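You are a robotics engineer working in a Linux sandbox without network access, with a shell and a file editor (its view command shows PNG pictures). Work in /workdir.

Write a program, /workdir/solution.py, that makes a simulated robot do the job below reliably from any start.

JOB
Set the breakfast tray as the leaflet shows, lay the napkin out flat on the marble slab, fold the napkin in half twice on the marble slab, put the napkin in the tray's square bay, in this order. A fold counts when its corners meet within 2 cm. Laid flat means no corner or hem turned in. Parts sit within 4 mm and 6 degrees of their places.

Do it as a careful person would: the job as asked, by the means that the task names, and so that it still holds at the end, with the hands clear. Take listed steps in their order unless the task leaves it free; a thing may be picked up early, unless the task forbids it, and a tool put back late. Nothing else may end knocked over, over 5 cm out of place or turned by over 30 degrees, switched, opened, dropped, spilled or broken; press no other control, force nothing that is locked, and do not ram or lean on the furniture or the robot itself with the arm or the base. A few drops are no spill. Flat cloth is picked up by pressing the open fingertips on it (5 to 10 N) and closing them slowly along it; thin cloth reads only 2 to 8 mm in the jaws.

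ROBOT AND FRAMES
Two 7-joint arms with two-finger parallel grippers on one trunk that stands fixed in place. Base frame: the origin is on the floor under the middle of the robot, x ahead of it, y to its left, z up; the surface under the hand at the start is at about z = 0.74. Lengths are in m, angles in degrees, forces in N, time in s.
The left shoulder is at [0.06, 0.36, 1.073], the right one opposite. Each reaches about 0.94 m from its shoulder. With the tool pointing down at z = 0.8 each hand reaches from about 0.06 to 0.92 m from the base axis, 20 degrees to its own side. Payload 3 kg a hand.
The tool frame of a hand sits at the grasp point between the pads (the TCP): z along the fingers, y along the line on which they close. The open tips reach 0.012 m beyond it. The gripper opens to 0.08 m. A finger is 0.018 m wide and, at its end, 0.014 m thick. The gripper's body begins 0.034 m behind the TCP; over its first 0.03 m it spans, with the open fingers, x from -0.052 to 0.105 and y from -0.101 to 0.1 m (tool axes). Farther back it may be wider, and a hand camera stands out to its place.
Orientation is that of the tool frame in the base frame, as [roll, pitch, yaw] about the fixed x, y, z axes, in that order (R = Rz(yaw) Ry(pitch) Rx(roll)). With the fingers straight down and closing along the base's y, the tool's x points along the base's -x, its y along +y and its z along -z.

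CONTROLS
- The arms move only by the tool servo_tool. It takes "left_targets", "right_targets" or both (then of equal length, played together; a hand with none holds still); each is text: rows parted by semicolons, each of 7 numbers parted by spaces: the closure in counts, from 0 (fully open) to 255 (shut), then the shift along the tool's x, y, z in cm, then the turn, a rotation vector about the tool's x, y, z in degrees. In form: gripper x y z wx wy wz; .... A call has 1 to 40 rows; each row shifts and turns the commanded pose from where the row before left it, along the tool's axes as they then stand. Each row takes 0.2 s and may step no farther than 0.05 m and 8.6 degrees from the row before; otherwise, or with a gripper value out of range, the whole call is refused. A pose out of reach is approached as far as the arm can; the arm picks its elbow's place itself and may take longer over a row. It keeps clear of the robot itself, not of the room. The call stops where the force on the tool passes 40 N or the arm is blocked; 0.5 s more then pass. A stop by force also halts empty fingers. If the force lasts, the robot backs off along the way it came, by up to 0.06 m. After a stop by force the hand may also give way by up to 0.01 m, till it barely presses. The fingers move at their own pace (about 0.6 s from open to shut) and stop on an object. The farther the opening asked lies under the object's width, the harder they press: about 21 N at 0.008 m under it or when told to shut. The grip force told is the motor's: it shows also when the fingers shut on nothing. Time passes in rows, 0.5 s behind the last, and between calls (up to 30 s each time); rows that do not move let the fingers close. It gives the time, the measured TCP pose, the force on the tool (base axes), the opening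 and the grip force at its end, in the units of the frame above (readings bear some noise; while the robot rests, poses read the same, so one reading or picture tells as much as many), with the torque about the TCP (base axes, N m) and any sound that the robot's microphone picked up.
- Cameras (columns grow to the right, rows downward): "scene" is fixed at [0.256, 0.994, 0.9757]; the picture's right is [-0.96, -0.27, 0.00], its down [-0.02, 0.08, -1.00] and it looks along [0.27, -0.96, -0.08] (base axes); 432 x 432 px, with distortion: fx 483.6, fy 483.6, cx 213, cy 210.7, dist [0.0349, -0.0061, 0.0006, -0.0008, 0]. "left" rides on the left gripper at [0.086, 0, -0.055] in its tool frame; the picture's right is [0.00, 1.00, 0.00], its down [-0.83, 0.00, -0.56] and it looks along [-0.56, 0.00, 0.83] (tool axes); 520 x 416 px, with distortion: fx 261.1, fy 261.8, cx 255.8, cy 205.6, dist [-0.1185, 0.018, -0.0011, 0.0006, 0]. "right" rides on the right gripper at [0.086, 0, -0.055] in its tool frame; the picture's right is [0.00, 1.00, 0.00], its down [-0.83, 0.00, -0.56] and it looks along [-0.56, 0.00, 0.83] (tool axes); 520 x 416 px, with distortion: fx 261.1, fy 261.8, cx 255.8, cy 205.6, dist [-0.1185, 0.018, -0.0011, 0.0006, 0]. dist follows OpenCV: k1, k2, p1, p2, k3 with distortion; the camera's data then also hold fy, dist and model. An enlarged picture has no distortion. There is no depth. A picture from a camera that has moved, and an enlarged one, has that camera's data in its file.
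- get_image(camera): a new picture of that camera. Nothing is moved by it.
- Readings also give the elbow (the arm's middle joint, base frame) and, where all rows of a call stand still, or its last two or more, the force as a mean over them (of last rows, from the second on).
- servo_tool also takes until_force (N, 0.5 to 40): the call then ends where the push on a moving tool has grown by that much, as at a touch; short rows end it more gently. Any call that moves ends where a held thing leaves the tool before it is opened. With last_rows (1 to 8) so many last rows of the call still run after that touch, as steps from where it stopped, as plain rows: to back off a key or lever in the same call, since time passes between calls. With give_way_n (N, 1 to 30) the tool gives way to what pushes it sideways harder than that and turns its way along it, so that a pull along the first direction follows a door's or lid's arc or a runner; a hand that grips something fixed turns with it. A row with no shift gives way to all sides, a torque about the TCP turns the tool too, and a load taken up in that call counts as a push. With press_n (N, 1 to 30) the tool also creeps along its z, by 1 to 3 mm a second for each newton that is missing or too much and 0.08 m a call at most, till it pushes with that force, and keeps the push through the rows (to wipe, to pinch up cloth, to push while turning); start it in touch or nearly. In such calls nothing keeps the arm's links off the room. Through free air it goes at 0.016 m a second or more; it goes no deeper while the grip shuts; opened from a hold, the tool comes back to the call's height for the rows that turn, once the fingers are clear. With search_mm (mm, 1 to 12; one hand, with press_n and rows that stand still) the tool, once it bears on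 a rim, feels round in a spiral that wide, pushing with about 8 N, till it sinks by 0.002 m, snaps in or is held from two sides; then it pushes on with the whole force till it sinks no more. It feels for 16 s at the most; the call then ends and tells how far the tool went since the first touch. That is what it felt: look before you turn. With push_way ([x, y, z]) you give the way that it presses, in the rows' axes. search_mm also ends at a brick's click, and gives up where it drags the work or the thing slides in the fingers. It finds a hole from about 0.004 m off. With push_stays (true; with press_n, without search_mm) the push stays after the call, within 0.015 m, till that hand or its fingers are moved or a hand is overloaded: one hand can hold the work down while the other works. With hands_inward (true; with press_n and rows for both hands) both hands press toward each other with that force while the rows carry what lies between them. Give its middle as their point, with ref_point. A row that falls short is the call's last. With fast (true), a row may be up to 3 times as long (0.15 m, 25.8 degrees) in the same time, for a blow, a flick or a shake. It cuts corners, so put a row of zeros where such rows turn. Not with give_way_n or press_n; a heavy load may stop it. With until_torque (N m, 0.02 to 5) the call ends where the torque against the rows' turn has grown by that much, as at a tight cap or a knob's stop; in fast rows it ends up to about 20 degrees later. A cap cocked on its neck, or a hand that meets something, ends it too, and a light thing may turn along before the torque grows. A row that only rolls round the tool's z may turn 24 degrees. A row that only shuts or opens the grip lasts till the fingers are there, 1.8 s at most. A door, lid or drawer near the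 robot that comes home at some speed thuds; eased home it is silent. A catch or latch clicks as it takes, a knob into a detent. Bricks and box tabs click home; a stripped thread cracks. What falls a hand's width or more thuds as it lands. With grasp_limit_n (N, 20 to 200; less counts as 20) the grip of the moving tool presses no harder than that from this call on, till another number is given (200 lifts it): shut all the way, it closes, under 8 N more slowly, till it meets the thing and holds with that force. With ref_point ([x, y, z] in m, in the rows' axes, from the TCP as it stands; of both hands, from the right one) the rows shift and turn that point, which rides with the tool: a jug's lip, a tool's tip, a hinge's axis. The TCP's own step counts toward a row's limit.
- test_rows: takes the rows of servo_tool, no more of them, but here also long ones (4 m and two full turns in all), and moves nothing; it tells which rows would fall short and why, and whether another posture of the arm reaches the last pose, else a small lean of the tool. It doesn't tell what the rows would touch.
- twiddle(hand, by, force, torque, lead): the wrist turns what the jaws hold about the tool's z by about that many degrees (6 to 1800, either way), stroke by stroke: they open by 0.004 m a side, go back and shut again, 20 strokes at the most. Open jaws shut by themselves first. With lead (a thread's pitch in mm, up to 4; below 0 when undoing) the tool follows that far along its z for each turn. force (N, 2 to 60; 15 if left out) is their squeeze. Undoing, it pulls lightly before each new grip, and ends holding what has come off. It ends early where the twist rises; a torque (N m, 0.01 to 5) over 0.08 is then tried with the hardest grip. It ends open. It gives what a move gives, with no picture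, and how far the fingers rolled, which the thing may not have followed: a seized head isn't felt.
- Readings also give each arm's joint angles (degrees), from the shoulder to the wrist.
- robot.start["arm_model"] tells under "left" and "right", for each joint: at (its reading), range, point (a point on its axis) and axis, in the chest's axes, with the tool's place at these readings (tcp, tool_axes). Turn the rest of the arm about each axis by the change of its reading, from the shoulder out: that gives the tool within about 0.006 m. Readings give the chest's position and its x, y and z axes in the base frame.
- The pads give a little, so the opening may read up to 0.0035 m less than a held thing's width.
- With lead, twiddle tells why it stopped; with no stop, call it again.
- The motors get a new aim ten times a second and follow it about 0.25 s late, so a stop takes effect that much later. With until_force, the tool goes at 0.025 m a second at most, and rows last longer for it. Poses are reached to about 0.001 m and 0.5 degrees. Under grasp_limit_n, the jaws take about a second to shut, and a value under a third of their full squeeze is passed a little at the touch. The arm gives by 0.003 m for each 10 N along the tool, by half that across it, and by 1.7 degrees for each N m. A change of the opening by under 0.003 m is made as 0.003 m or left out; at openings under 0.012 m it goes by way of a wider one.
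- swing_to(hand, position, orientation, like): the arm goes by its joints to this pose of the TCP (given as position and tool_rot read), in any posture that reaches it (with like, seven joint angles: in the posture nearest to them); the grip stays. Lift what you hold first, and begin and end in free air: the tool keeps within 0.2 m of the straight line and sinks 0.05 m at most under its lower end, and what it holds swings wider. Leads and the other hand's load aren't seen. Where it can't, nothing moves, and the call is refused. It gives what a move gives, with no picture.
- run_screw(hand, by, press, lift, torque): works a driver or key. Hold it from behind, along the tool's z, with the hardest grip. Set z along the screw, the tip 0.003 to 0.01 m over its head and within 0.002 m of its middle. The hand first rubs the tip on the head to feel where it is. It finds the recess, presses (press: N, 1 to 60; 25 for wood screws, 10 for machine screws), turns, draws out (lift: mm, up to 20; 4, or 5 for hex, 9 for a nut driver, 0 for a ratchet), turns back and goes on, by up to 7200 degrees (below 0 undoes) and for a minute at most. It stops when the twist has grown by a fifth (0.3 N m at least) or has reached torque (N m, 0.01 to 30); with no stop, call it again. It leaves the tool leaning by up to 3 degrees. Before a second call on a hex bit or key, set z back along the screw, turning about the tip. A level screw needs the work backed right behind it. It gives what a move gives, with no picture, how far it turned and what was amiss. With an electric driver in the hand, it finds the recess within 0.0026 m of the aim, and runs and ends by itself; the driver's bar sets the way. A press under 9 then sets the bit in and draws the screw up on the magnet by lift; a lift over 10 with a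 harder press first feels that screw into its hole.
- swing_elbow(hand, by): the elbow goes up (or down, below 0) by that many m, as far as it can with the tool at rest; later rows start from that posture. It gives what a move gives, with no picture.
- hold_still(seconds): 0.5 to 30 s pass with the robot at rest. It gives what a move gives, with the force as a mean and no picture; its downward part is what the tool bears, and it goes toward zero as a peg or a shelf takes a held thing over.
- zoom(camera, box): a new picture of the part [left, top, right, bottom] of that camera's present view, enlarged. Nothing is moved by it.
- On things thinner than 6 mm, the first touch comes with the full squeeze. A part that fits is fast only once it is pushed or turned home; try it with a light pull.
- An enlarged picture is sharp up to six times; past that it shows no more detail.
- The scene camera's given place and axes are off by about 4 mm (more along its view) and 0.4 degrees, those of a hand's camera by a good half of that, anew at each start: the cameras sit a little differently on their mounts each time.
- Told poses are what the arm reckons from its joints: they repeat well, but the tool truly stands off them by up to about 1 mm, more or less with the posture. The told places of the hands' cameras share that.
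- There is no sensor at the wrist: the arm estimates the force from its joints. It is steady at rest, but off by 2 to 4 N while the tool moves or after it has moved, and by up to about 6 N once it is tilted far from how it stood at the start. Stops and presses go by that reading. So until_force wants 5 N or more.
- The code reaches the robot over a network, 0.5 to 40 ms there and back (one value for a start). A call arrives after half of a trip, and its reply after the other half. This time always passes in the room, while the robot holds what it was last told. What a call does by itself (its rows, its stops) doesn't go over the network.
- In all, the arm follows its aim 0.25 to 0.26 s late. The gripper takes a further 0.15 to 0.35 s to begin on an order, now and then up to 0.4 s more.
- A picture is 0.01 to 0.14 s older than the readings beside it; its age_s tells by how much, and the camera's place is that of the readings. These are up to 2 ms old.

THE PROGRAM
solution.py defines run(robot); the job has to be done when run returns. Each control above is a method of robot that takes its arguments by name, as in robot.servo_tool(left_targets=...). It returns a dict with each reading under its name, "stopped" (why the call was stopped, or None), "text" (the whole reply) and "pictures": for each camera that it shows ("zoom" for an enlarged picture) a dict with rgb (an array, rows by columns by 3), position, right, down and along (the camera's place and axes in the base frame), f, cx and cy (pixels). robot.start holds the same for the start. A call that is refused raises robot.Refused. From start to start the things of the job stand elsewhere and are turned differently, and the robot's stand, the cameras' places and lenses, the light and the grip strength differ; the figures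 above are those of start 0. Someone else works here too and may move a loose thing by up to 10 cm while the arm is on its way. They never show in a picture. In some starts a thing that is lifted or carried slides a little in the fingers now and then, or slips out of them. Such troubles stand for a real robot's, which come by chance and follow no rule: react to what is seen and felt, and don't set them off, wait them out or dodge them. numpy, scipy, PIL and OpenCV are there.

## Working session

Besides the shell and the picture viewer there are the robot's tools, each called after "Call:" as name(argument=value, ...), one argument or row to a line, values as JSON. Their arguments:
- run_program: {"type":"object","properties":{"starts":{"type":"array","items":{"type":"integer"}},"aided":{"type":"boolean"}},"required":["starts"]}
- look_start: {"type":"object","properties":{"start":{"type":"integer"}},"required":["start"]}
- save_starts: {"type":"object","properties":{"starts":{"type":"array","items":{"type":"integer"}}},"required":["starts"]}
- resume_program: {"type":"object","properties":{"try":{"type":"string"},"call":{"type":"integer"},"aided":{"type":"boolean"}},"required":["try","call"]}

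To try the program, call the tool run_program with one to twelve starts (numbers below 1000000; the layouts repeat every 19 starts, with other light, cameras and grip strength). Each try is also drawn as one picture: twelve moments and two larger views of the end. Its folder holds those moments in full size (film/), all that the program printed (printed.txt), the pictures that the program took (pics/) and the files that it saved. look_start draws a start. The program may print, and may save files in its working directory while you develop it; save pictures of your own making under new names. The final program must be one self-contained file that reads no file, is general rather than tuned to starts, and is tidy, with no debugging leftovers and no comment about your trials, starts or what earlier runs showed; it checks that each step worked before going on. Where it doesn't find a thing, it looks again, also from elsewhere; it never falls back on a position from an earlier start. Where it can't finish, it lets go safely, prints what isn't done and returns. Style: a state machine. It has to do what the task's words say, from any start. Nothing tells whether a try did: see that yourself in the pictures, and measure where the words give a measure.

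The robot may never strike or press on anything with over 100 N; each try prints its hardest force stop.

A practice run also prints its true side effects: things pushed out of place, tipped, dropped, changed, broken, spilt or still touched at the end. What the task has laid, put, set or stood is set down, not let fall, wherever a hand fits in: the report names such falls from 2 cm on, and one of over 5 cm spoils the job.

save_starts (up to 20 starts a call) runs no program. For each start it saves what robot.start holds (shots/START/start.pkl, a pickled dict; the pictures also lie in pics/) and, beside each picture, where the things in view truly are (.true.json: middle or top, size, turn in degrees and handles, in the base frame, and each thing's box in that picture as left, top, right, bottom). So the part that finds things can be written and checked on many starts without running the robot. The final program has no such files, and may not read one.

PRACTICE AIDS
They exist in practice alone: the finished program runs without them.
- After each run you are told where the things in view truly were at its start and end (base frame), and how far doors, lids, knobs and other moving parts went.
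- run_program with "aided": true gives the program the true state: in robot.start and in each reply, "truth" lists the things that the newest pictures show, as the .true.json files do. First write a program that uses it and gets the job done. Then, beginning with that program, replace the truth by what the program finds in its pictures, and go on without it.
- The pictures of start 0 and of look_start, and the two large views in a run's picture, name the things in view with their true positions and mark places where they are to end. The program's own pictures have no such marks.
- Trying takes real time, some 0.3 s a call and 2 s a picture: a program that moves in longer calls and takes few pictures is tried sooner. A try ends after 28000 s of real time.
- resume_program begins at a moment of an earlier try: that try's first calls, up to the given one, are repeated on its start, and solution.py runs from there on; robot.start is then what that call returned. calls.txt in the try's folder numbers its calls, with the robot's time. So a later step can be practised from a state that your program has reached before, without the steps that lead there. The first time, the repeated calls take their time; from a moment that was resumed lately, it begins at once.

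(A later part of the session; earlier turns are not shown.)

```bash
cd /workdir; wc -l src/*.py; cat src/70_napkin.py
```

```text
   387 src/10_base.py
    69 src/20_calib.py
   105 src/25_outlines.py
   214 src/30_parts.py
   207 src/40_room.py
   387 src/50_tray.py
   134 src/55_fallen.py
   157 src/60_cloth.py
   688 src/70_napkin.py
   277 src/90_job.py
  2625 total
# ---------------------------------------------------------------- handling the napkin

TOUCH = TABLE + TIP
HOVER = TABLE + 0.09
JAWS = 0.04
PINCH_WAYS = ((0.01, 0.01, 45), (0.012, 0.007, 0), (0.007, 0.012, 90))
TABLE_EDGE = -0.225
OVERHANG = 0.017
SCOOP_LEANS, CARRY_LEAN = (-30, -25, -20), -10
READY_X, READY_Z = 0.39, 0.13
WELL_OUT = 0.8
TWO_LAYERS = 0.00205
FOLDED_SIZE = NAPKIN * np.array([[1, 1], [1, 0.5], [0.5, 0.5]])


def pinch_pose(frame, way, yaw, pitch=0.0, lean=(0.0, 0.0)):
    """The pose, near that yaw, that closes on a corner. The way gives the place from its tip and the inward line."""
    return pose(to_world(frame, way[:2]), TOUCH, yaw + wrap(frame[2] + way[2] + 90 - yaw, 180), pitch, lean)


def adjacent(a, b):
    return sum(a.kind) % 2 != sum(b.kind) % 2


def hanging_yaw(hand, pair):
    """The yaw at which to take that hand's corner for the jaws to come square to the hem as it hangs between the hands."""
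    frame = pair[hand].frame
    x, y = to_frame(frame, pair[OTHER[hand]].frame[:2])
    hem, turn = (frame[2], 45) if x > y else (frame[2] + 90, -45)
    return -90 * SIDE[hand] - turn - wrap(-90 * SIDE[hand] - hem)


def side_by_side(frame, z, half, lean=0.0):
    """The poses of both hands on either side of a frame, closing along it and leaning ahead.

    Close hands lean apart. A hand far out leans inward, so that its wrist stays bent.
    """
    poses = {}
    for hand, s in SIDE.items():
        place = to_world(frame, (0, s * half))
        outward = 6 if 0 < half < 0.1 else -120 * max(s * place[1] - 0.13, 0)
        poses[hand] = pose(place, TABLE + z, frame[2] - 90 * s, 0, lean * unit(frame[2]) + outward * unit(frame[2] + 90 * s))
    return poses


def ahead(frame, distance):
    return np.append(to_world(frame, (distance, 0)), frame[2])


def paths(*stages):
    return {hand: [stage[hand] for stage in stages] for hand in stages[0]}


class NapkinHandler:
    """Spreads, folds and stows the napkin.

    A pinch off the flat leaves a crease, so it is used only to open the heap. For all else an end is slid out
    over the table's edge, where a finger gets under it.
    """

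    # The stages of a fold: how far the hands are short of the far end, how high, and how they lean.
    FOLD_OVER = ((0.14, 0.135, CARRY_LEAN), (0.085, 0.085, CARRY_LEAN))
    FOLD_DOWN = ((0.045, 0.048, 0), (0.019, 0.023, 0))
    FOLD_AGAIN = ((0.1, 0.08, CARRY_LEAN), (0.085, 0.125, CARRY_LEAN))

    def __init__(self, cell):
        self.cell, self.arms, self.room = cell, cell.arms, cell.room
        self.view = self.sheet = self.end = None
        self.heading = self.expected_y = 0.0
        self.folds = None
        self.kinds = {}
        self.missed = []
        self.regripping = False

    @property
    def line(self):
        """How far left of the slab's middle the napkin is worked on, so that both arms are at ease."""
        return np.clip(-self.room.slab[1], 0.015, 0.045)

    @property
    def top(self):
        return CLOTH + 0.003 * (self.folds or 0)

    @property
    def brink(self):
        """Where an end has to lie for the fingers to get under it. Of two loose layers, the lower one may be shorter."""
        return TABLE_EDGE - OVERHANG - (0.008 if self.regripping else 0.002) * (self.folds == 1)

    def place(self, x, y):
        """A frame on the slab that faces away from the robot."""
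        return np.append(self.room.on_slab(x, y), self.room.slab[2])

    # looking

    def overview(self, hand, x=0.0, y=0.0):
        """An enlarged picture of the slab, or of a place beside it, from above."""
        room = self.room
        self.arms.set_opening(hand, OPEN)
        for attempt, (distance, slant) in enumerate(((0.47, 24), (0.47, 24), (0.47, 31), (0.44, 38))):
            if attempt == 1:
                self.cell.park(hand)
            if self.cell.travel(hand, viewpoint(room.on_slab(x + 0.09, y), distance, 0, slant)):
                if self.arms.twist(hand) > 45:
                    self.arms.swing(hand, self.arms.aim[hand])
                return self.arms.zoom(hand, lift(to_world(room.slab, rectangle((x - 0.03, y), (0.44, 0.54))), TABLE))
        raise Trouble("there is no view of the slab")

    def ground(self):
        """The part of the table on which the napkin may lie."""
        return to_world(self.room.slab, make_grid((TABLE_EDGE + 0.003, -0.5), (self.leaflet_foot() + 0.03, 0.34), 0.0015))

    def survey(self):
        """Finds the napkin as it lies now, following it where it runs out of the picture."""
        room, y, elsewhere = self.room, self.expected_y, [0.0, -0.27, 0.25]
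        for _ in range(6):
            hand = "left" if y > 0.05 and room.on_slab(0, y)[1] > 0.1 else "right"
            self.cell.park(OTHER[hand])
            self.view = self.overview(hand, y=y)
            self.sheet = find_sheet(self.view, self.ground(), self.heading)
            note(self.view, (), "survey")  #dev
            print("  sheet", self.sheet and (to_frame(room.slab, self.sheet.frame), self.sheet.size, round(self.sheet.fill, 3)))  #dev
            if self.sheet:
                across = to_frame(room.slab, self.sheet.points)[:, 1]
                if np.abs(across - y).max() < 0.26:
                    self.heading = self.sheet.frame[2]
                    return
                y = (across.min() + across.max()) / 2
            else:
                elsewhere = [other for other in elsewhere if other != y]
                if not elsewhere:
                    break
                y = elsewhere[0]
        raise Trouble("the napkin is nowhere to be seen")

    def leaflet_foot(self):
        """How far ahead of the slab's middle the leaflet begins."""
        room = self.room
        return min(to_frame(room.slab, to_world(room.leaflet, [[0, -0.17], [0, 0.17]]))[:, 0])

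    def open_corner(self, far, hand):
        """That corner of the napkin's rectangle, told by its checks."""
        guess = sheet_corner(self.sheet, far, hand)
        return max((fit_corner(self.view, guess._replace(kind=kind), 0.014, 8) for kind in KINDS), key=lambda c: c.score)

    def on_slab(self):
        return np.all(np.abs(to_frame(self.room.slab, self.sheet.points)) < SLAB / 2 + 0.008)

    def reaches_edge(self):
        return to_frame(self.room.slab, self.sheet.points)[:, 0].min() < TABLE_EDGE + 0.006

    def has_size(self, folds):
        """Whether the napkin is a smooth rectangle, as large as that many folds leave it."""
        excess = self.sheet.size - FOLDED_SIZE[folds]
        return self.sheet.fill > 0.86 and np.all((excess > -0.016) & (excess < 0.026))

    def is_narrow(self):
        """Whether the napkin lies open but for a strip along one of its sides."""
        length, width = self.sheet.size
        return self.sheet.fill > 0.86 and length > NAPKIN - 0.004 and 0.25 < width < NAPKIN - 0.003

    def lies_flat(self):
        """Whether the napkin shows its whole square, with all four corners turned out. Notes which is which."""
        if not self.has_size(0):
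            return False
        corners = {(far, hand): self.open_corner(far, hand) for far in (False, True) for hand in HANDS}
        print("  flat", *["%d%d %.2f %s" % (*c.kind, c.score, c.frame) for c in corners.values()])  #dev
        self.kinds = {hand: corners[False, hand].kind for hand in HANDS}
        return min(corner.score for corner in corners.values()) > WELL_OUT

    def corners_meet(self, slack=0.0):
        """Whether the corners that the last fold laid on top have come to lie on those below."""
        if self.folds == 1:
            sheet = Sheet(self.sheet.frame + [0, 0, 90], self.sheet.size[::-1])
            tops = [sheet_corner(sheet, True, hand)._replace(kind=kind[::-1]) for hand, kind in self.kinds.items()]
            print("  tips", [round(fit_corner(self.view, top, 0.014, 8).score, 2) for top in tops])  #dev
            if min(fit_corner(self.view, top, 0.014, 8).score for top in tops) < 0.7:
                return False
        else:
            sheet, (along_hem, along_side) = self.sheet, self.kinds["left"]
            tops = [sheet_corner(sheet, True, "left")._replace(kind=(along_hem, 1 - along_side))]
        shift = max(layer_shift(self.view, top) for top in tops)
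        print("  meet", np.round(shift * 1000), np.round(sheet.size * 1000))  #dev
        return max(shift - 0.005, *(self.sheet.size - 1.025 * FOLDED_SIZE[self.folds])) < 0.0135 + slack

    def find_hem(self):
        """Notes a hem that lies straight and faces the robot, with both corners out. False where there is none."""
        corners = find_corners(self.view, self.sheet.points.min(0) - 0.02, self.sheet.points.max(0) + 0.02)
        for left, right in itertools.permutations([corner for corner in corners if corner.score > 0.85], 2):
            across = (left.frame - right.frame)[:2]
            askew = wrap(bearing(across) - 90 - np.array([left.frame[2] + 90, right.frame[2], self.room.slab[2]]))
            if adjacent(left, right) and abs(norm(across) - NAPKIN) < 0.012 and np.all(np.abs(askew) < (10, 10, 35)):
                self.end = end_between(self.view, left.frame[:2], right.frame[:2], self.top)
                return True
        return False

    def note_near_end(self):
        """Notes the end of the flat or folded napkin that is to be lifted next."""
        if self.folds == 0:
            corners = [self.open_corner(False, hand) for hand in HANDS]
        else:
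            corners = [fit_corner(self.view, sheet_corner(self.sheet, False, hand), 0.009, 5) for hand in HANDS]
        note(self.view, corners, "end")  #dev
        self.end = end_between(self.view, *(corner.frame[:2] for corner in corners), self.top)

    def follows_end(self):
        self.end = self.end and follow_end(self.view, self.end, self.top)
        return self.end is not None

    def end_places(self, *insets):
        """Where the noted end lies in the slab's frame, that far in from its left and its right side."""
        return {hand: to_frame(self.room.slab, to_world(self.end.frame, (0, SIDE[hand] * (self.end.width / 2 - inset))))
                for hand, inset in zip(HANDS, insets or (0, 0))}

    def excess_overhang(self):
        """How much farther than the fingers need the two corners of the noted end stick out over the table's edge."""
        print("  end", *self.end_places().values())  #dev
        return np.array([self.brink - place[0] for place in self.end_places().values()])

    def overhangs(self, slack):
        return np.all(np.abs(self.excess_overhang() - 0.001) < 0.0048 + slack)

    def near_bay(self):
        return norm(to_frame(self.room.tray, self.sheet.frame[:2]) - BAY) < 0.08

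    def in_bay(self):
        reach = np.abs(to_frame(self.room.tray, self.sheet.points) - BAY).max(-1)
        print("  bay", to_frame(self.room.tray, self.sheet.frame[:2]) - BAY, np.percentile(reach, [99, 99.8, 100]))  #dev
        return np.percentile(reach, 99.8) < BAY_SIDE / 2

    # the fingers

    def stances(self, hand, corner, yaw):
        """The ways, pitches and poses in which the hand has room to pinch there, with both fingers on the table."""
        for way, turn, pitch in itertools.product(PINCH_WAYS, (0, -180, 180), (0, -15, 15)):
            p = pinch_pose(corner.frame, way, yaw + turn, pitch)
            nearest = to_frame(self.room.slab, p[:2])[0] - JAWS / 2 * abs(unit(p[3])[1])
            if (nearest > TABLE_EDGE + 0.003 and wrist_allows(hand, p) and arm_strain(hand, p) < 1
                    and self.room.clearance(shifted(p, dz=0.01), hand_points(JAWS)) > 0.005):
                yield way, pitch, p

    def hover(self, hand, corner, yaw):
        """Takes the hand over the cloth in the first way that has room. Gives that way and the hand's pitch."""
        self.arms.set_opening(hand, JAWS)
        for way, pitch, p in self.stances(hand, corner, yaw):
            if self.cell.travel(hand, at_height(p, HOVER)) and self.arms.reaches({hand: [p]}):
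                return way, pitch
        raise Trouble(f"the {hand} hand cannot get at the napkin")

    def touch(self, hand, p):
        """Lowers the fingertips until they bear on the cloth."""
        if self.arms.move(hand, shifted(p, dz=0.03), settle=2):
            raise Trouble("something is in the way of the fingers")
        self.arms.move(hand, shifted(p, dz=-0.008), step=0.004, until_force=5)

    def pinch(self, hand, p):
        """Presses the open fingertips on the cloth, closes them along it and lifts it a little."""
        arms = self.arms
        self.touch(hand, p)
        arms.grip([hand], JAWS, JAWS, 0.014, 0, 0, 0, press_n=7)
        arms.aim[hand] = arms.measured(hand)
        print("  PINCH", hand, p, arms.aim[hand][2], arms.opening(hand))  #dev
        arms.move(hand, shifted(p, dz=0.025), step=0.01, settle=1)
        print("    width", arms.opening(hand))  #dev
        return self.holds(hand)

    def holds(self, hand):
        return self.arms.closure[hand] == counts(0) and self.arms.opening(hand) > 0.0001

    def half_span(self):
        return norm((self.arms.aim["left"] - self.arms.aim["right"])[:2]) / 2

    def rise(self, hand):
        """Opens the fingers and takes them off the cloth."""
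        arms = self.arms
        arms.set_opening(hand, JAWS)
        arms.move(hand, arms.aim[hand], at_height(arms.aim[hand], max(arms.aim[hand][2], HOVER)), settle=2)

    def release(self, hand):
        self.arms.grip([hand], JAWS, JAWS)
        self.rise(hand)
        with self.cell.keeping_off(OTHER[hand]):
            self.cell.park(hand)

    def carry(self, waypoints, **options):
        stopped = self.arms.move_both(waypoints, **options)
        print("  carry", *[(self.arms.measured(h)[:4], self.arms.opening(h)) for h in waypoints], stopped or "")  #dev
        if stopped or not all(self.holds(hand) for hand in waypoints):
            raise Trouble(f"the napkin was not carried ({stopped or 'it slipped'})")

    def let_go(self, strokes, opening=0.03):
        """Opens the fingers and strokes the cloth that they held flat, each hand by its own shift."""
        arms = self.arms
        for hand in strokes:
            arms.set_opening(hand, opening)
        arms.move_both({hand: [arms.aim[hand]] for hand in strokes}, settle=3)
        ends = {hand: shifted(arms.aim[hand], *stroke) for hand, stroke in strokes.items()}
        arms.move_both({hand: [end] for hand, end in ends.items()}, step=0.008)
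        arms.move_both({hand: [at_height(end, HOVER)] for hand, end in ends.items()}, step=0.02)

    def slide(self, start, goal, floor=TABLE, yaw=0.0):
        """Presses the open fingers on the napkin at one frame and slides it to the other.

        The cloth lags a little behind the fingers, so they go that much farther, and never by a short way.
< truncated lines 316-439 >
... arms.force("left"), arms.force("right"))  #dev
        intool(self, "taut")  #dev
        return line, aside, self.half_span() - 0.0015

    # laying it flat

    def take(self, hand, grip, yaw):
        """Takes the napkin by a corner, where a close look shows that, or by a place on its rim, each time deeper in."""
        place = grip.frame[:2]
        self.missed.append(place)
        print("  take", hand, grip)  #dev
        way, pitch = self.hover(hand, grip, yaw)
        for depth in (0.0, 0.008, 0.016):
            if grip.kind:
                view = self.arms.look(hand)
                grip, depth = fit_corner(view, grip, 0.024, 12), 0.0
                note(view, [grip])  #dev
                if grip.score < 0.55:
                    break
            if self.pinch(hand, pinch_pose(grip.frame, np.add(way, (depth, depth, 0)), self.arms.aim[hand][3], pitch)):
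                self.missed.pop()
                return
            self.rise(hand)
        self.missed.append(place)
        raise Trouble("the napkin was not caught")

    def best_pair(self, grips):
        """The grips for both hands that are most like the two ends of one hem, or None."""
        middle, options = self.sheet.points.mean(0), []
        for left, right in itertools.permutations(grips, 2):
            across = (left.frame - right.frame)[:2]
            if 0.2 < norm(across) < 0.335 and (not (left.kind and right.kind) or adjacent(left, right)):
                aside = abs((middle - left.frame[:2]) @ unit(bearing(across) + 90))
                through_middle = max(norm(across) - 0.25, 0) * max(0.05 - aside, 0)
                worth = left.score + right.score + across[1] - 5 * max(0.03 - across[1], 0) - 300 * through_middle
                options.append((worth, {"left": left, "right": right}))
        for worth, pair in sorted(options, key=lambda option: -option[0])[:200]:
            if all(any(self.stances(hand, grip, hanging_yaw(hand, pair))) for hand, grip in pair.items()):
                print("  pair", round(worth, 2))  #dev
                return pair
        return None

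    def draw_out(self, hand):
        """Lifts the napkin by what the hand holds of it, and lays it out toward the hand's own side."""
        arms, s = self.arms, SIDE[hand]
        places = ((-0.15, -0.1, 0.42), (-0.1, -0.02, 0.26), (0.0, 0.11, 0.08), (0.03, 0.15, 0.05), (0.03, 0.15, 0.02))
        path = [pose(self.room.on_slab(x, 0.02 + s * y), TABLE + z, -45 * s) for x, y, z in places]
        self.carry({hand: [at_height(arms.aim[hand], max(arms.aim[hand][2], TABLE + 0.2)), *path]}, step=0.03, settle=2)
        self.let_go({hand: (0.01, 0.02 * s)})
        self.missed.clear()

    def shake_out(self, grips):
        """Takes the napkin by the best grip alone and draws it out. Where no grip has room, as in the bay, it takes the middle."""
        for grip in grips:
            hand = "left" if grip.frame[1] > self.room.slab[1] - 0.03 else "right"
            if any(self.stances(hand, grip, -90 * SIDE[hand])):
                self.cell.park(OTHER[hand])
                self.take(hand, grip, -90 * SIDE[hand])
                return self.draw_out(hand)
        middle = pose(self.sheet.points.mean(0), TIP + (TRAY_FLOOR if self.near_bay() else TABLE), 0)
        self.cell.park("left")
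        self.arms.set_opening("right", JAWS)
        if not (self.cell.travel("right", at_height(middle, HOVER)) and self.pinch("right", middle)):
            raise Trouble("the napkin was not caught")
        self.draw_out("right")

    def spread(self, one_handed):
        """Takes the napkin by the two likeliest corners of a hem, stretches it between them and lays it down."""
        grips = [grip for grip in find_grips(self.view, self.sheet)
                 if sum(norm(grip.frame[:2] - place) < 0.03 for place in self.missed) < 2]
        self.folds, self.heading, self.expected_y = None, self.room.slab[2], 0.0
        pair = None if one_handed else self.best_pair(grips)
        note(self.view, pair.values() if pair else grips[:1], "pair")  #dev
        if not pair:
            return self.shake_out(grips)
        first, second = sorted(HANDS, key=lambda hand: pair[hand].score)
        self.cell.park(second)
        self.take(first, pair[first], hanging_yaw(first, pair))
        with self.cell.keeping_off(first):
            self.take(second, pair[second], hanging_yaw(second, pair))
        half = self.stretch()
        if 0.12 < half < 0.195:
            return self.lay_down(half)
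        self.release(first)
        self.draw_out(second)

    def abreast(self, x, z, half, yaw=-90, lean=0):
        """The poses of both hands, side by side over the slab; the yaw is the left one's."""
        line = 0.02 + max(half - 0.145, 0)
        return {hand: pose(self.room.on_slab(x, line + SIDE[hand] * half), TABLE + z, SIDE[hand] * yaw, 0, (lean, 0))
                for hand in HANDS}

    def stretch(self):
        """Hangs the napkin between the hands and draws it taut. Gives half of the span."""
        arms = self.arms
        half = min(self.half_span(), 0.12)
        raised = {hand: at_height(arms.aim[hand], TABLE + 0.14) for hand in HANDS}
        self.carry(paths(raised, self.abreast(-0.1, 0.36, half)), step=0.03, settle=2)
        for hand in HANDS:
            arms.raise_elbow(hand)
        arms.move_both(paths(self.abreast(-0.1, 0.36, 0.2)), step=0.006, until_force=5)
        half = norm((arms.measured("left") - arms.measured("right"))[:2]) / 2
        print("  half", half, arms.force("left"), arms.force("right"))  #dev
        snap(arms.robot, "taut")  #dev
        if not all(self.holds(hand) for hand in HANDS):
            raise Trouble("the napkin slipped")
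        return half

    def lay_down(self, half):
        """Lets the hanging napkin down beyond the table's edge, and draws it over that and along the slab."""
        half -= 0.005
        end = min(0.12, self.leaflet_foot() - 0.035)
        for back, lean in ((-0.28, 12), (-0.26, 12), (-0.24, 0)):
            way = paths(self.abreast(back, 0.36, half, lean=lean), self.abreast(back, 0.2, half, lean=lean),
                        self.abreast(-0.2, 0.15, half), self.abreast(-0.05, 0.06, half, -45), self.abreast(end - 0.04, 0.035, half, 0))
            if self.arms.reaches(way):
                break
        print("  back", back)  #dev
        self.carry(way, step=0.025)
        self.carry(paths(self.abreast(end, 0.017, half, 0)), step=0.01, settle=1)
        self.let_go({hand: (0, 0.04 * SIDE[hand]) for hand in HANDS})
        self.missed.clear()

    def smooth(self, hand, corner, turned_in):
        """Pins the cloth beside a corner with one finger, and strokes the tip out flat with the other.

        A tip that is turned in gets a long stroke, which meets it head on where there is room for that.
        """
        arms, hem = self.arms, 0 if abs(wrap(corner.frame[2] - self.heading, 180)) > 45 else 90
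        ways = [(0.006, 0.006, 45), (0, 0.024, 0) if hem == 0 else (0.024, 0, 90)] if turned_in else []
        ways.append((0, 0.011, 0) if hem == 0 else (0.011, 0, 90))
        opening = 0.078 if turned_in else 0.055
        for way, pitch in itertools.product(ways, (0, -8, -16)):
            inward = unit(corner.frame[2] + way[2])
            end = shifted(pinch_pose(corner.frame, way, 0, pitch, 1.4 * inward), *(opening / 2 * inward))
            start = shifted(end, *((opening / 2 - 0.0045) * inward))
            if self.room.clearance(shifted(end, dz=0.007), hand_points(opening)):
                arms.set_opening(hand, 0.013)
                if self.cell.travel(hand, at_height(start, HOVER)):
                    self.touch(hand, start)
                    arms.move_fingers({hand: at_height(end, arms.aim[hand][2])}, opening, round(opening / 0.006), press_n=4)
                    print("  smooth", way, pitch, arms.aim[hand], arms.opening(hand), arms.force(hand))  #dev
                    arms.move(hand, at_height(arms.aim[hand], HOVER), step=0.02)
                    return
        print("  NOROOM")  #dev

    def smooth_corners(self, again):
        """Smooths the corners that do not lie well, and at first also the far ones, which have been pinched."""
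        for hand, far in itertools.product(("right", "left"), (True, False)):
            corner = self.open_corner(far, hand)
            if corner.score < 0.88 or (far and not again):
                self.cell.park(OTHER[hand])
                self.smooth(hand, corner, corner.score < WELL_OUT and (again or not far))

    def hang_out(self):
        """Hangs the napkin from the noted hem, so that what is turned in falls out, and draws it down on the slab."""
        arms = self.arms
        line, _, half = self.lift_end(-0.17, 0.2)
        far = min(0.17, self.leaflet_foot() - 0.015)
        high, over = (side_by_side(self.place(x, line), 0.36, half, CARRY_LEAN) for x in (-0.12, far - 0.02))
        low = side_by_side(self.place(far - 0.35, line), 0.028, half, SCOOP_LEANS[0])
        self.carry(paths(high, over), step=0.025, settle=4)
        snap(arms.robot, "over")  #dev
        self.carry(paths(low), step=0.02, settle=1)
        arms.move_fingers({hand: shifted(arms.aim[hand], -0.004) for hand in HANDS}, 0.025, 5)
        clear = ({hand: shifted(arms.aim[hand], x, 0, z) for hand in HANDS} for x, z in ((-0.02, 0.02), (-0.01, 0.05)))
        arms.move_both(paths(*clear, side_by_side(self.place(-0.15, line), 0.16, half, CARRY_LEAN)), step=0.02)
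        self.heading = self.room.slab[2]

    # folding

    def fold(self):
        """Takes the near end by both sides and lays it on the far end, which it finds on the way.

        Where the lower layer has been drawn along, the end is lifted and laid once more.
        """
        arms, folds, width = self.arms, self.folds, self.end.width
        far = min(0.045, self.leaflet_foot() - 0.095)
        deeper = {hand: TABLE_EDGE - OVERHANG - place[0] for hand, place in self.end_places().items()}
        line, aside, half = self.lift_end(far - 0.224, 0.16)

        def carry_over(corners, stages):
            left, right = (corner.frame[:2] for corner in corners.values())
            end = np.append((left + right) / 2, bearing(left - right) - 90)
            end[:2] = to_world(end, ((-0.0065, 0.002)[folds], aside + (norm(left - right) - width) / 2 * folds))
            for stage, (back, z, lean) in enumerate(stages):
                goals = {hand: side_by_side(ahead(end, -back - deeper[hand]), z + 0.003 * folds, half, lean)[hand] for hand in HANDS}
                self.carry(paths(goals), step=0.015, settle=2 * (stage == len(stages) - 1))
            return end[2]

        below = Sheet(self.place(far - 0.08, line - aside), np.array([0.16, width]))
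        corners = {hand: sheet_corner(below, True, hand) for hand in HANDS}
        carry_over(corners, self.FOLD_OVER)
        snap(arms.robot, "k1")  #dev
        corners = self.far_corners(corners, 0.0, 0.03)
        heading = carry_over(corners, self.FOLD_DOWN)
        for _ in range(2):
            intool(self, "end")  #dev
            seen = self.far_corners(corners, 0.012, 0.024)
            drawn = {hand: (seen[hand].frame - corners[hand].frame)[:2] @ unit(heading) for hand in HANDS}
            print("  drawn", [round(d * 1000) for d in drawn.values()])  #dev
            if sum(drawn.values()) < 0.026:
                break
            corners = {hand: c._replace(frame=c.frame + lift(drawn[hand] * unit(heading), 0)) for hand, c in corners.items()}
            heading = carry_over(corners, self.FOLD_AGAIN + self.FOLD_DOWN)
        arms.move_fingers({hand: shifted(arms.aim[hand], *(0.025 * unit(heading))) for hand in HANDS}, 0.026, 8)
        arms.move_both({hand: [at_height(arms.aim[hand], HOVER)] for hand in HANDS}, step=0.02)
        self.heading, self.folds = heading - 90 * (folds == 0), folds + 1

    def far_corners(self, corners, farther, doubt):
        """The corners of the lower layer, where the hands see them beside the layer that they hold."""
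        views = {hand: self.arms.look(hand) for hand in HANDS}
        seen = {hand: fit_corner(views[hand], corner._replace(frame=corner.frame + [farther, 0, 0]), doubt, 330 * doubt)
                for hand, corner in corners.items()}
        [note(views[h], [seen[h]], "end" if farther else "k1") for h in HANDS]  #dev
        if min(corner.score for corner in seen.values()) < 0.62:
            raise Trouble("the far corners of the napkin do not show")
        return seen

    # putting it away

    def stow(self):
        """Takes the napkin by its last fold, turns that toward the tray and draws it over the rim into the bay."""
        arms, room, hand = self.arms, self.room, "right"
        line = to_frame(room.slab, self.end.frame[:2])[1]
        self.scoop([hand])
        self.end = None
        turning = []
        for share in np.linspace(0, 1, 7)[1:]:
            heading = room.slab[2] + 90 * share
            place = room.on_slab(-0.155 + 0.03 * share, line) - (0.078 + 0.015 * share) * unit(heading)
            turning.append(pose(place, TABLE + 0.02 + 0.012 * share, heading + 90, 0, SCOOP_LEANS[0] * max(1 - 2 * share, 0) * unit(room.slab[2])))
        self.carry({hand: turning}, step=0.01, turn=4, settle=1)
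        report(arms.robot, "stow")  #dev
        drawing = [pose(to_world(room.tray, BAY + (x, y)), TABLE + z, room.tray[2] + 180)
                   for x, y, z in ((0.01, 0.2, 0.05), (0.003, 0.14, 0.075), (0, 0.04, 0.075), (0, -0.01, 0.055), (0, -0.05, 0.042))]
        for part in (drawing[:2], drawing[2:3], drawing[3:]):
            self.carry({hand: part}, step=0.015, settle=1)
            report(arms.robot, "stow")  #dev
        arms.move_fingers({hand: shifted(arms.aim[hand], dy=-0.005)}, 0.026, 5)
        arms.move(hand, at_height(arms.aim[hand], HOVER), step=0.02)
        self.heading, self.expected_y = room.tray[2] + 90, -0.29

    def centre_in_bay(self):
        tray = self.room.tray
        self.slide(self.sheet.frame, np.append(to_world(tray, BAY), tray[2] + 90), TRAY_FLOOR)

    def free_hands(self):
        """Lets down on the slab what the hands still hold up of the napkin, and takes them off it."""
        arms = self.arms
        high = [hand for hand in HANDS if self.holds(hand) and arms.aim[hand][2] > TABLE + 0.09]
        if high:
            self.folds = self.end = None
            for hand in set(HANDS) - set(high):
                self.release(hand)
            shift = self.room.on_slab(-0.03, self.line) - np.mean([arms.aim[hand][:2] for hand in high], 0)
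            over = {hand: shifted(arms.aim[hand], *shift) for hand in high}
            for goals in (over, {hand: at_height(p, TABLE + 0.06) for hand, p in over.items()}):
                arms.move_both(paths(goals), step=0.025)
        arms.grip(HANDS, JAWS, JAWS)
        for hand in sorted(HANDS, key=lambda hand: -arms.aim[hand][2]):
            self.release(hand)
```

```bash
cd /workdir; cat src/90_job.py; cat dev/build.py; cat dev/notray.py
```

```text
# ---------------------------------------------------------------- the job

class State(enum.Enum):
    LOOK_ROUND = "finding the slab, the tray and the leaflet"
    CALIBRATE = "calibrating the hand cameras"
    FIND_PARTS = "finding the parts"
    SET_PART = "seating a part"
    RIGHT_PART = "standing a fallen part up"
    FREE_PART = "putting a held part aside"
    CHECK_TRAY = "checking the tray"
    READ_NAPKIN = "looking at the napkin"
    SPREAD = "laying the napkin flat"
    SMOOTH = "smoothing the napkin's corners"
    TURN = "turning the napkin on the slab"
    HANG_OUT = "hanging the napkin out from a hem"
    MIDDLE = "sliding the napkin onto the slab"
    OFFER = "sliding the napkin to the table's edge"
    FOLD = "folding the napkin"
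    STOW = "putting the napkin in the bay"
    CENTRE = "centring the napkin in the bay"
    FREE_NAPKIN = "letting go of the napkin"
    LAST_CHECK = "checking the finished tray"
    DONE = "done"


class Job:
    """The state machine. The step of each state gives the next state, or raises Trouble."""

    OUTLOOKS = ((0.56, -0.1), (0.5, -0.22), (0.62, 0.0))
    CALIBRATION_VIEWS = (((-0.05, 0.4, 20, 8), (-0.05, 0.3, 100, 25), (-0.08, 0.36, 170, 10), (-0.02, 0.27, 60, 15)),
                         ((0.04, 0.3, 0, 15), (-0.12, 0.28, 140, 15), (0.0, 0.34, -30, 20)))

    def __init__(self, robot):
        self.cell = Cell(robot)
        self.arms, self.room = self.cell.arms, self.cell.room
        self.setter, self.napkin = TraySetter(self.cell), NapkinHandler(self.cell)
        self.righter = Righter(self.setter)
        self.visits, self.tries = collections.Counter(), collections.Counter()
        self.outlook, self.stowed = [], False
        # For each state: its step, the state that follows a trouble, and how often it may be entered.
        self.states = {
            State.LOOK_ROUND: (self.look_round, State.LOOK_ROUND, len(self.OUTLOOKS)),
            State.CALIBRATE: (self.calibrate_cameras, State.CALIBRATE, 2),
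            State.FIND_PARTS: (self.find_parts, State.FIND_PARTS, 16),
            State.SET_PART: (self.set_part, State.FREE_PART, 30),
            State.RIGHT_PART: (self.right_part, State.FREE_PART, 16),
            State.FREE_PART: (self.free_part, State.FREE_PART, 14),
            State.CHECK_TRAY: (self.check_tray, State.CHECK_TRAY, 18),
            State.READ_NAPKIN: (self.read_napkin, State.FREE_NAPKIN, 120),
            State.SPREAD: (self.spread, State.FREE_NAPKIN, 24),
            State.SMOOTH: (self.smooth, State.FREE_NAPKIN, 24),
            State.TURN: (self.turn, State.FREE_NAPKIN, 24),
            State.HANG_OUT: (self.hang_out, State.FREE_NAPKIN, 12),
            State.MIDDLE: (self.slide_to_middle, State.FREE_NAPKIN, 12),
            State.OFFER: (self.offer, State.FREE_NAPKIN, 30),
            State.FOLD: (self.fold, State.FREE_NAPKIN, 12),
            State.STOW: (self.stow, State.FREE_NAPKIN, 6),
            State.CENTRE: (self.centre, State.FREE_NAPKIN, 5),
            State.FREE_NAPKIN: (self.free_napkin, State.FREE_NAPKIN, 16),
            State.LAST_CHECK: (self.last_check, State.LAST_CHECK, 3),
        }

    def run(self):
        state = State.LOOK_ROUND
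        while state is not State.DONE:
            step, after_trouble, most = self.states[state]
            self.visits[state] += 1
            if self.arms.reading["clock"] > (850 if NO_TRAY else DEV_CAP): return print("Gave up: time")  #dev
            if self.visits[state] > most:
                return self.give_up(state)
            print("==", state.name, self.arms.reading["clock"])  #dev
            try:
                before = state  #dev
                state = step()
                watch(self, before)  #dev
            except (Trouble, self.arms.robot.Refused) as trouble:
                print(f"Trouble while {state.value}: {trouble}.")
                state = after_trouble
        print("The tray is set, and the napkin lies folded in its bay.")

    def give_up(self, state):
        """Sets down what is held, takes the hands clear and says what is not done."""
        for free in (self.setter.free_hands, self.napkin.free_hands, self.clear_hands) if self.room.relief else ():
            with contextlib.suppress(Trouble, self.arms.robot.Refused):
                free()
        undone = [f"seat the {name}" for name in ORDER if name not in self.setter.seated]
        if not self.stowed:
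            undone += ["lay the napkin flat and fold it once", "fold it a second time", "put it in the bay"][self.napkin.folds or 0:]
        print(f"Gave up {state.value}. Not done: {', '.join(undone) or 'the last check'}.")

    def clear_hands(self):
        for hand in HANDS:
            self.cell.park(hand)

    # the room

    def look_round(self):
        arms, room = self.arms, self.room
        arms.move_both({hand: [at_height(arms.aim[hand], 1.08), Cell.parking(hand)] for hand in HANDS})
        arms.move("right", viewpoint(self.OUTLOOKS[self.visits[State.LOOK_ROUND] - 1], 0.5, 0, 16), settle=2)
        views = self.outlook
        views.append(arms.look("right"))
        room.slab, slab_score = fit_outline(views, slab_edges(), np.array([0.57, 0.0, 0.0]), 0.2, 6)
        room.tray, tray_score = fit_outline(views, tray_edges(0.015), np.append(room.on_slab(0, -0.35), 0), 0.12, 30)
        arms.move("right", viewpoint(room.on_slab(0.02, 0), 0.45, 10, 30), settle=2)
        views.append(arms.look("right"))
        room.leaflet, leaflet_score = fit_outline(views, leaflet_edges(), np.append(room.on_slab(0.16, 0), 0), 0.14, 15)
        print("slab", room.slab, slab_score, room.tray, tray_score, room.leaflet, leaflet_score)  #dev
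        _SC["S"] = room.slab  #dev
        if slab_score < 0.15 or min(tray_score, leaflet_score) < 0.28:
            raise Trouble("they do not all show")
        room.chart()
        return State.CALIBRATE

    def calibrate_camera(self, hand):
        """Finds how that camera sits on its mount, and its colour cast. Gives the views that were taken for it."""
        grid, views = to_world(self.room.slab * [1, 1, 0], make_grid((-0.2, -0.22), (0.12, 0.22), 0.001)), []
        for spots in self.CALIBRATION_VIEWS:
            views += self.cell.views(hand, *[(x, 0, far, -SIDE[hand] * yaw, slant) for x, far, yaw, slant in spots])
            correction = calibrate(views, grid) if views else None
            if correction is not None:
                self.arms.correction[hand], self.arms.white[hand] = correction, marble_tint(views, grid[::4, ::4])
                print("calib", hand, len(views), correction, self.arms.white[hand])  #dev
                return views
        raise Trouble(f"the {hand} camera's views of the slab do not agree")

    def calibrate_cameras(self):
        room, views = self.room, self.outlook
        above = self.calibrate_camera("right")[0]
        for view in views:
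            view.correct(self.arms.correction["right"])
        room.slab = fit_outline(views, slab_edges(), room.slab, 0.012, 1)[0]
        room.tray = fit_outline(views, tray_edges(0.008), room.tray, 0.012, 2)[0]
        room.leaflet = fit_outline(views, leaflet_edges(), room.leaflet, 0.012, 2)[0]
        sheet = find_sheet(above, self.napkin.ground(), 0)
        if sheet:
            room.napkin = sheet.points
        room.chart()
        self.calibrate_camera("left")
        return State.FIND_PARTS

    # the tray

    def find_parts(self):
        self.setter.survey()
        if NO_TRAY: sweep(self); self.setter.check_tray = lambda: 0; self.setter.seated = list(ORDER); return self.turn_to_napkin()  #dev
        return State.SET_PART

    def next_part(self):
        return next((name for name in ORDER if name not in self.setter.seated), None)

    def set_part(self):
        name = self.next_part()
        if name is None:
            return State.CHECK_TRAY
        if name in self.room.parts and name in self.setter.doubted:
            return State.RIGHT_PART
        print(name)  #dev
        self.setter.set_part(name)
        return State.SET_PART

    def right_part(self):
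        self.righter.right(self.next_part())
        return State.SET_PART

    def free_part(self):
        self.setter.free_hands()
        return State.CHECK_TRAY

    def check_tray(self):
        self.setter.check_tray()
        return self.turn_to_napkin() if len(self.setter.seated) == len(ORDER) else State.FIND_PARTS

    # the napkin

    def turn_to_napkin(self):
        self.room.napkin = np.zeros((0, 2))
        self.room.chart()
        return State.READ_NAPKIN

    def read_napkin(self):
        """Sees how the napkin lies, which tells whether the last step worked and what comes next."""
        napkin = self.napkin
        napkin.survey()
        if napkin.follows_end():
            if not napkin.overhangs(0.001 * max(self.tries[State.OFFER] - 2, 0)):
                return State.OFFER
            self.tries[State.OFFER] = 0
            return {None: State.HANG_OUT, 0: State.FOLD, 1: State.FOLD, 2: State.STOW}[napkin.folds]
        if napkin.folds == 2 and napkin.near_bay():
            if not napkin.in_bay() and self.visits[State.CENTRE] < 3:
                return State.CENTRE
            return State.LAST_CHECK if napkin.in_bay() and napkin.corners_meet(0.005) else State.SPREAD
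        if self.tries[State.MIDDLE] > 2:
            return State.SPREAD
        if napkin.reaches_edge() and napkin.sheet.fill > 0.8:
            return State.MIDDLE
        if not (napkin.folds and napkin.has_size(napkin.folds) and napkin.corners_meet()):
            napkin.folds = None
            if not (self.tries[State.SMOOTH] and napkin.lies_flat()):
                if napkin.is_narrow() and not self.tries[State.TURN]:
                    return State.TURN
                if napkin.has_size(0) and self.tries[State.SMOOTH] < 2:
                    return State.SMOOTH
                return State.OFFER if not self.tries[State.HANG_OUT] and napkin.find_hem() else State.SPREAD
            if not napkin.on_slab() and not self.tries[State.MIDDLE]:
                return State.MIDDLE
            napkin.folds = 0
        napkin.note_near_end()
        return State.OFFER

    def spread(self):
        """Spreads the napkin with both hands. One that lies folded, or will not open, is shaken out with one."""
        for state in (State.SMOOTH, State.MIDDLE, State.TURN, State.HANG_OUT, State.OFFER):
            self.tries[state] = 0
        sheet = self.napkin.sheet
        folded = sheet.fill > 0.86 and sheet.size.min() < 0.19
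        self.napkin.spread(one_handed=folded or (self.visits[State.SPREAD] % 4 == 0 and sheet.fill < 0.8))
        return State.READ_NAPKIN

    def smooth(self):
        self.tries[State.SMOOTH] += 1
        self.napkin.smooth_corners(again=self.tries[State.SMOOTH] > 1)
        return State.READ_NAPKIN

    def turn(self):
        self.tries[State.TURN] += 1
        self.napkin.turn_side_near()
        return State.READ_NAPKIN

    def hang_out(self):
        self.tries[State.SMOOTH] = self.tries[State.MIDDLE] = 0
        self.tries[State.HANG_OUT] += 1
        self.napkin.hang_out()
        return State.READ_NAPKIN

    def slide_to_middle(self):
        self.tries[State.MIDDLE] += 1
        self.napkin.slide_to_middle()
        return State.READ_NAPKIN

    def offer(self):
        self.tries[State.OFFER] += 1
        self.napkin.offer()
        return State.READ_NAPKIN

    def fold(self):
        self.tries[State.MIDDLE] = 0
        self.napkin.fold()
        return State.READ_NAPKIN

    def stow(self):
        self.setter.find_tray()
        self.room.chart()
        self.napkin.stow()
        return State.READ_NAPKIN

    def centre(self):
        self.napkin.centre_in_bay()
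        return State.READ_NAPKIN

    def free_napkin(self):
        self.napkin.free_hands()
        return State.READ_NAPKIN

    def last_check(self):
        self.stowed = True
        self.room.napkin, self.room.napkin_height = self.napkin.sheet.points, 0.025
        self.setter.check_tray()
        if len(self.setter.seated) < len(ORDER):
            return State.FIND_PARTS
        self.clear_hands()
        return State.DONE


def run(robot):
    Job(robot).run()
import glob,sys,re
parts=[open(f).read().rstrip()+'\n' for f in sorted(glob.glob('/workdir/src/*.py'))]
src='\n\n'.join(parts)
if 'final' in sys.argv:
    src=''.join(l for l in src.splitlines(True) if not l.rstrip().endswith('#dev'))
else:
    for extra in sys.argv[1:]: src+='\n\n'+open(extra).read()
    src+='\n\n'+open('/workdir/dev/devlog.py').read()
compile(src,'solution.py','exec')
open('/workdir/solution.py','w').write(src)
print(len(src.splitlines()),'lines')
NO_TRAY = True
def sweep(job):
    room, arms, cell = job.room, job.arms, job.cell
    parts = {n: f for n, (f, _) in room.parts.items() if to_frame(room.slab, f)[1] < .30 and n != 'egg rest'}
    room.parts = {}; room.chart(); cell.park('right')
    for n, f in sorted(parts.items(), key=lambda kv: kv[1][0]):
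        arms.set_opening('left', .02)
        start = pose((f[0], f[1] - .045), TOUCH + .009, -90, 20, (-12 if f[0] > .7 else 0, 0))
        try:
            if cell.travel('left', at_height(start, TABLE + .13)):
                arms.move('left', start, step=.03, until_force=15)
                arms.move('left', shifted(start, dy=room.slab[1] + .35 - f[1]), step=.015)
                arms.move('left', at_height(arms.aim['left'], TABLE + .13))
        except Trouble as t: print('sweep', t)
TraySetter.find_tray = lambda self, *a, **k: 0
```

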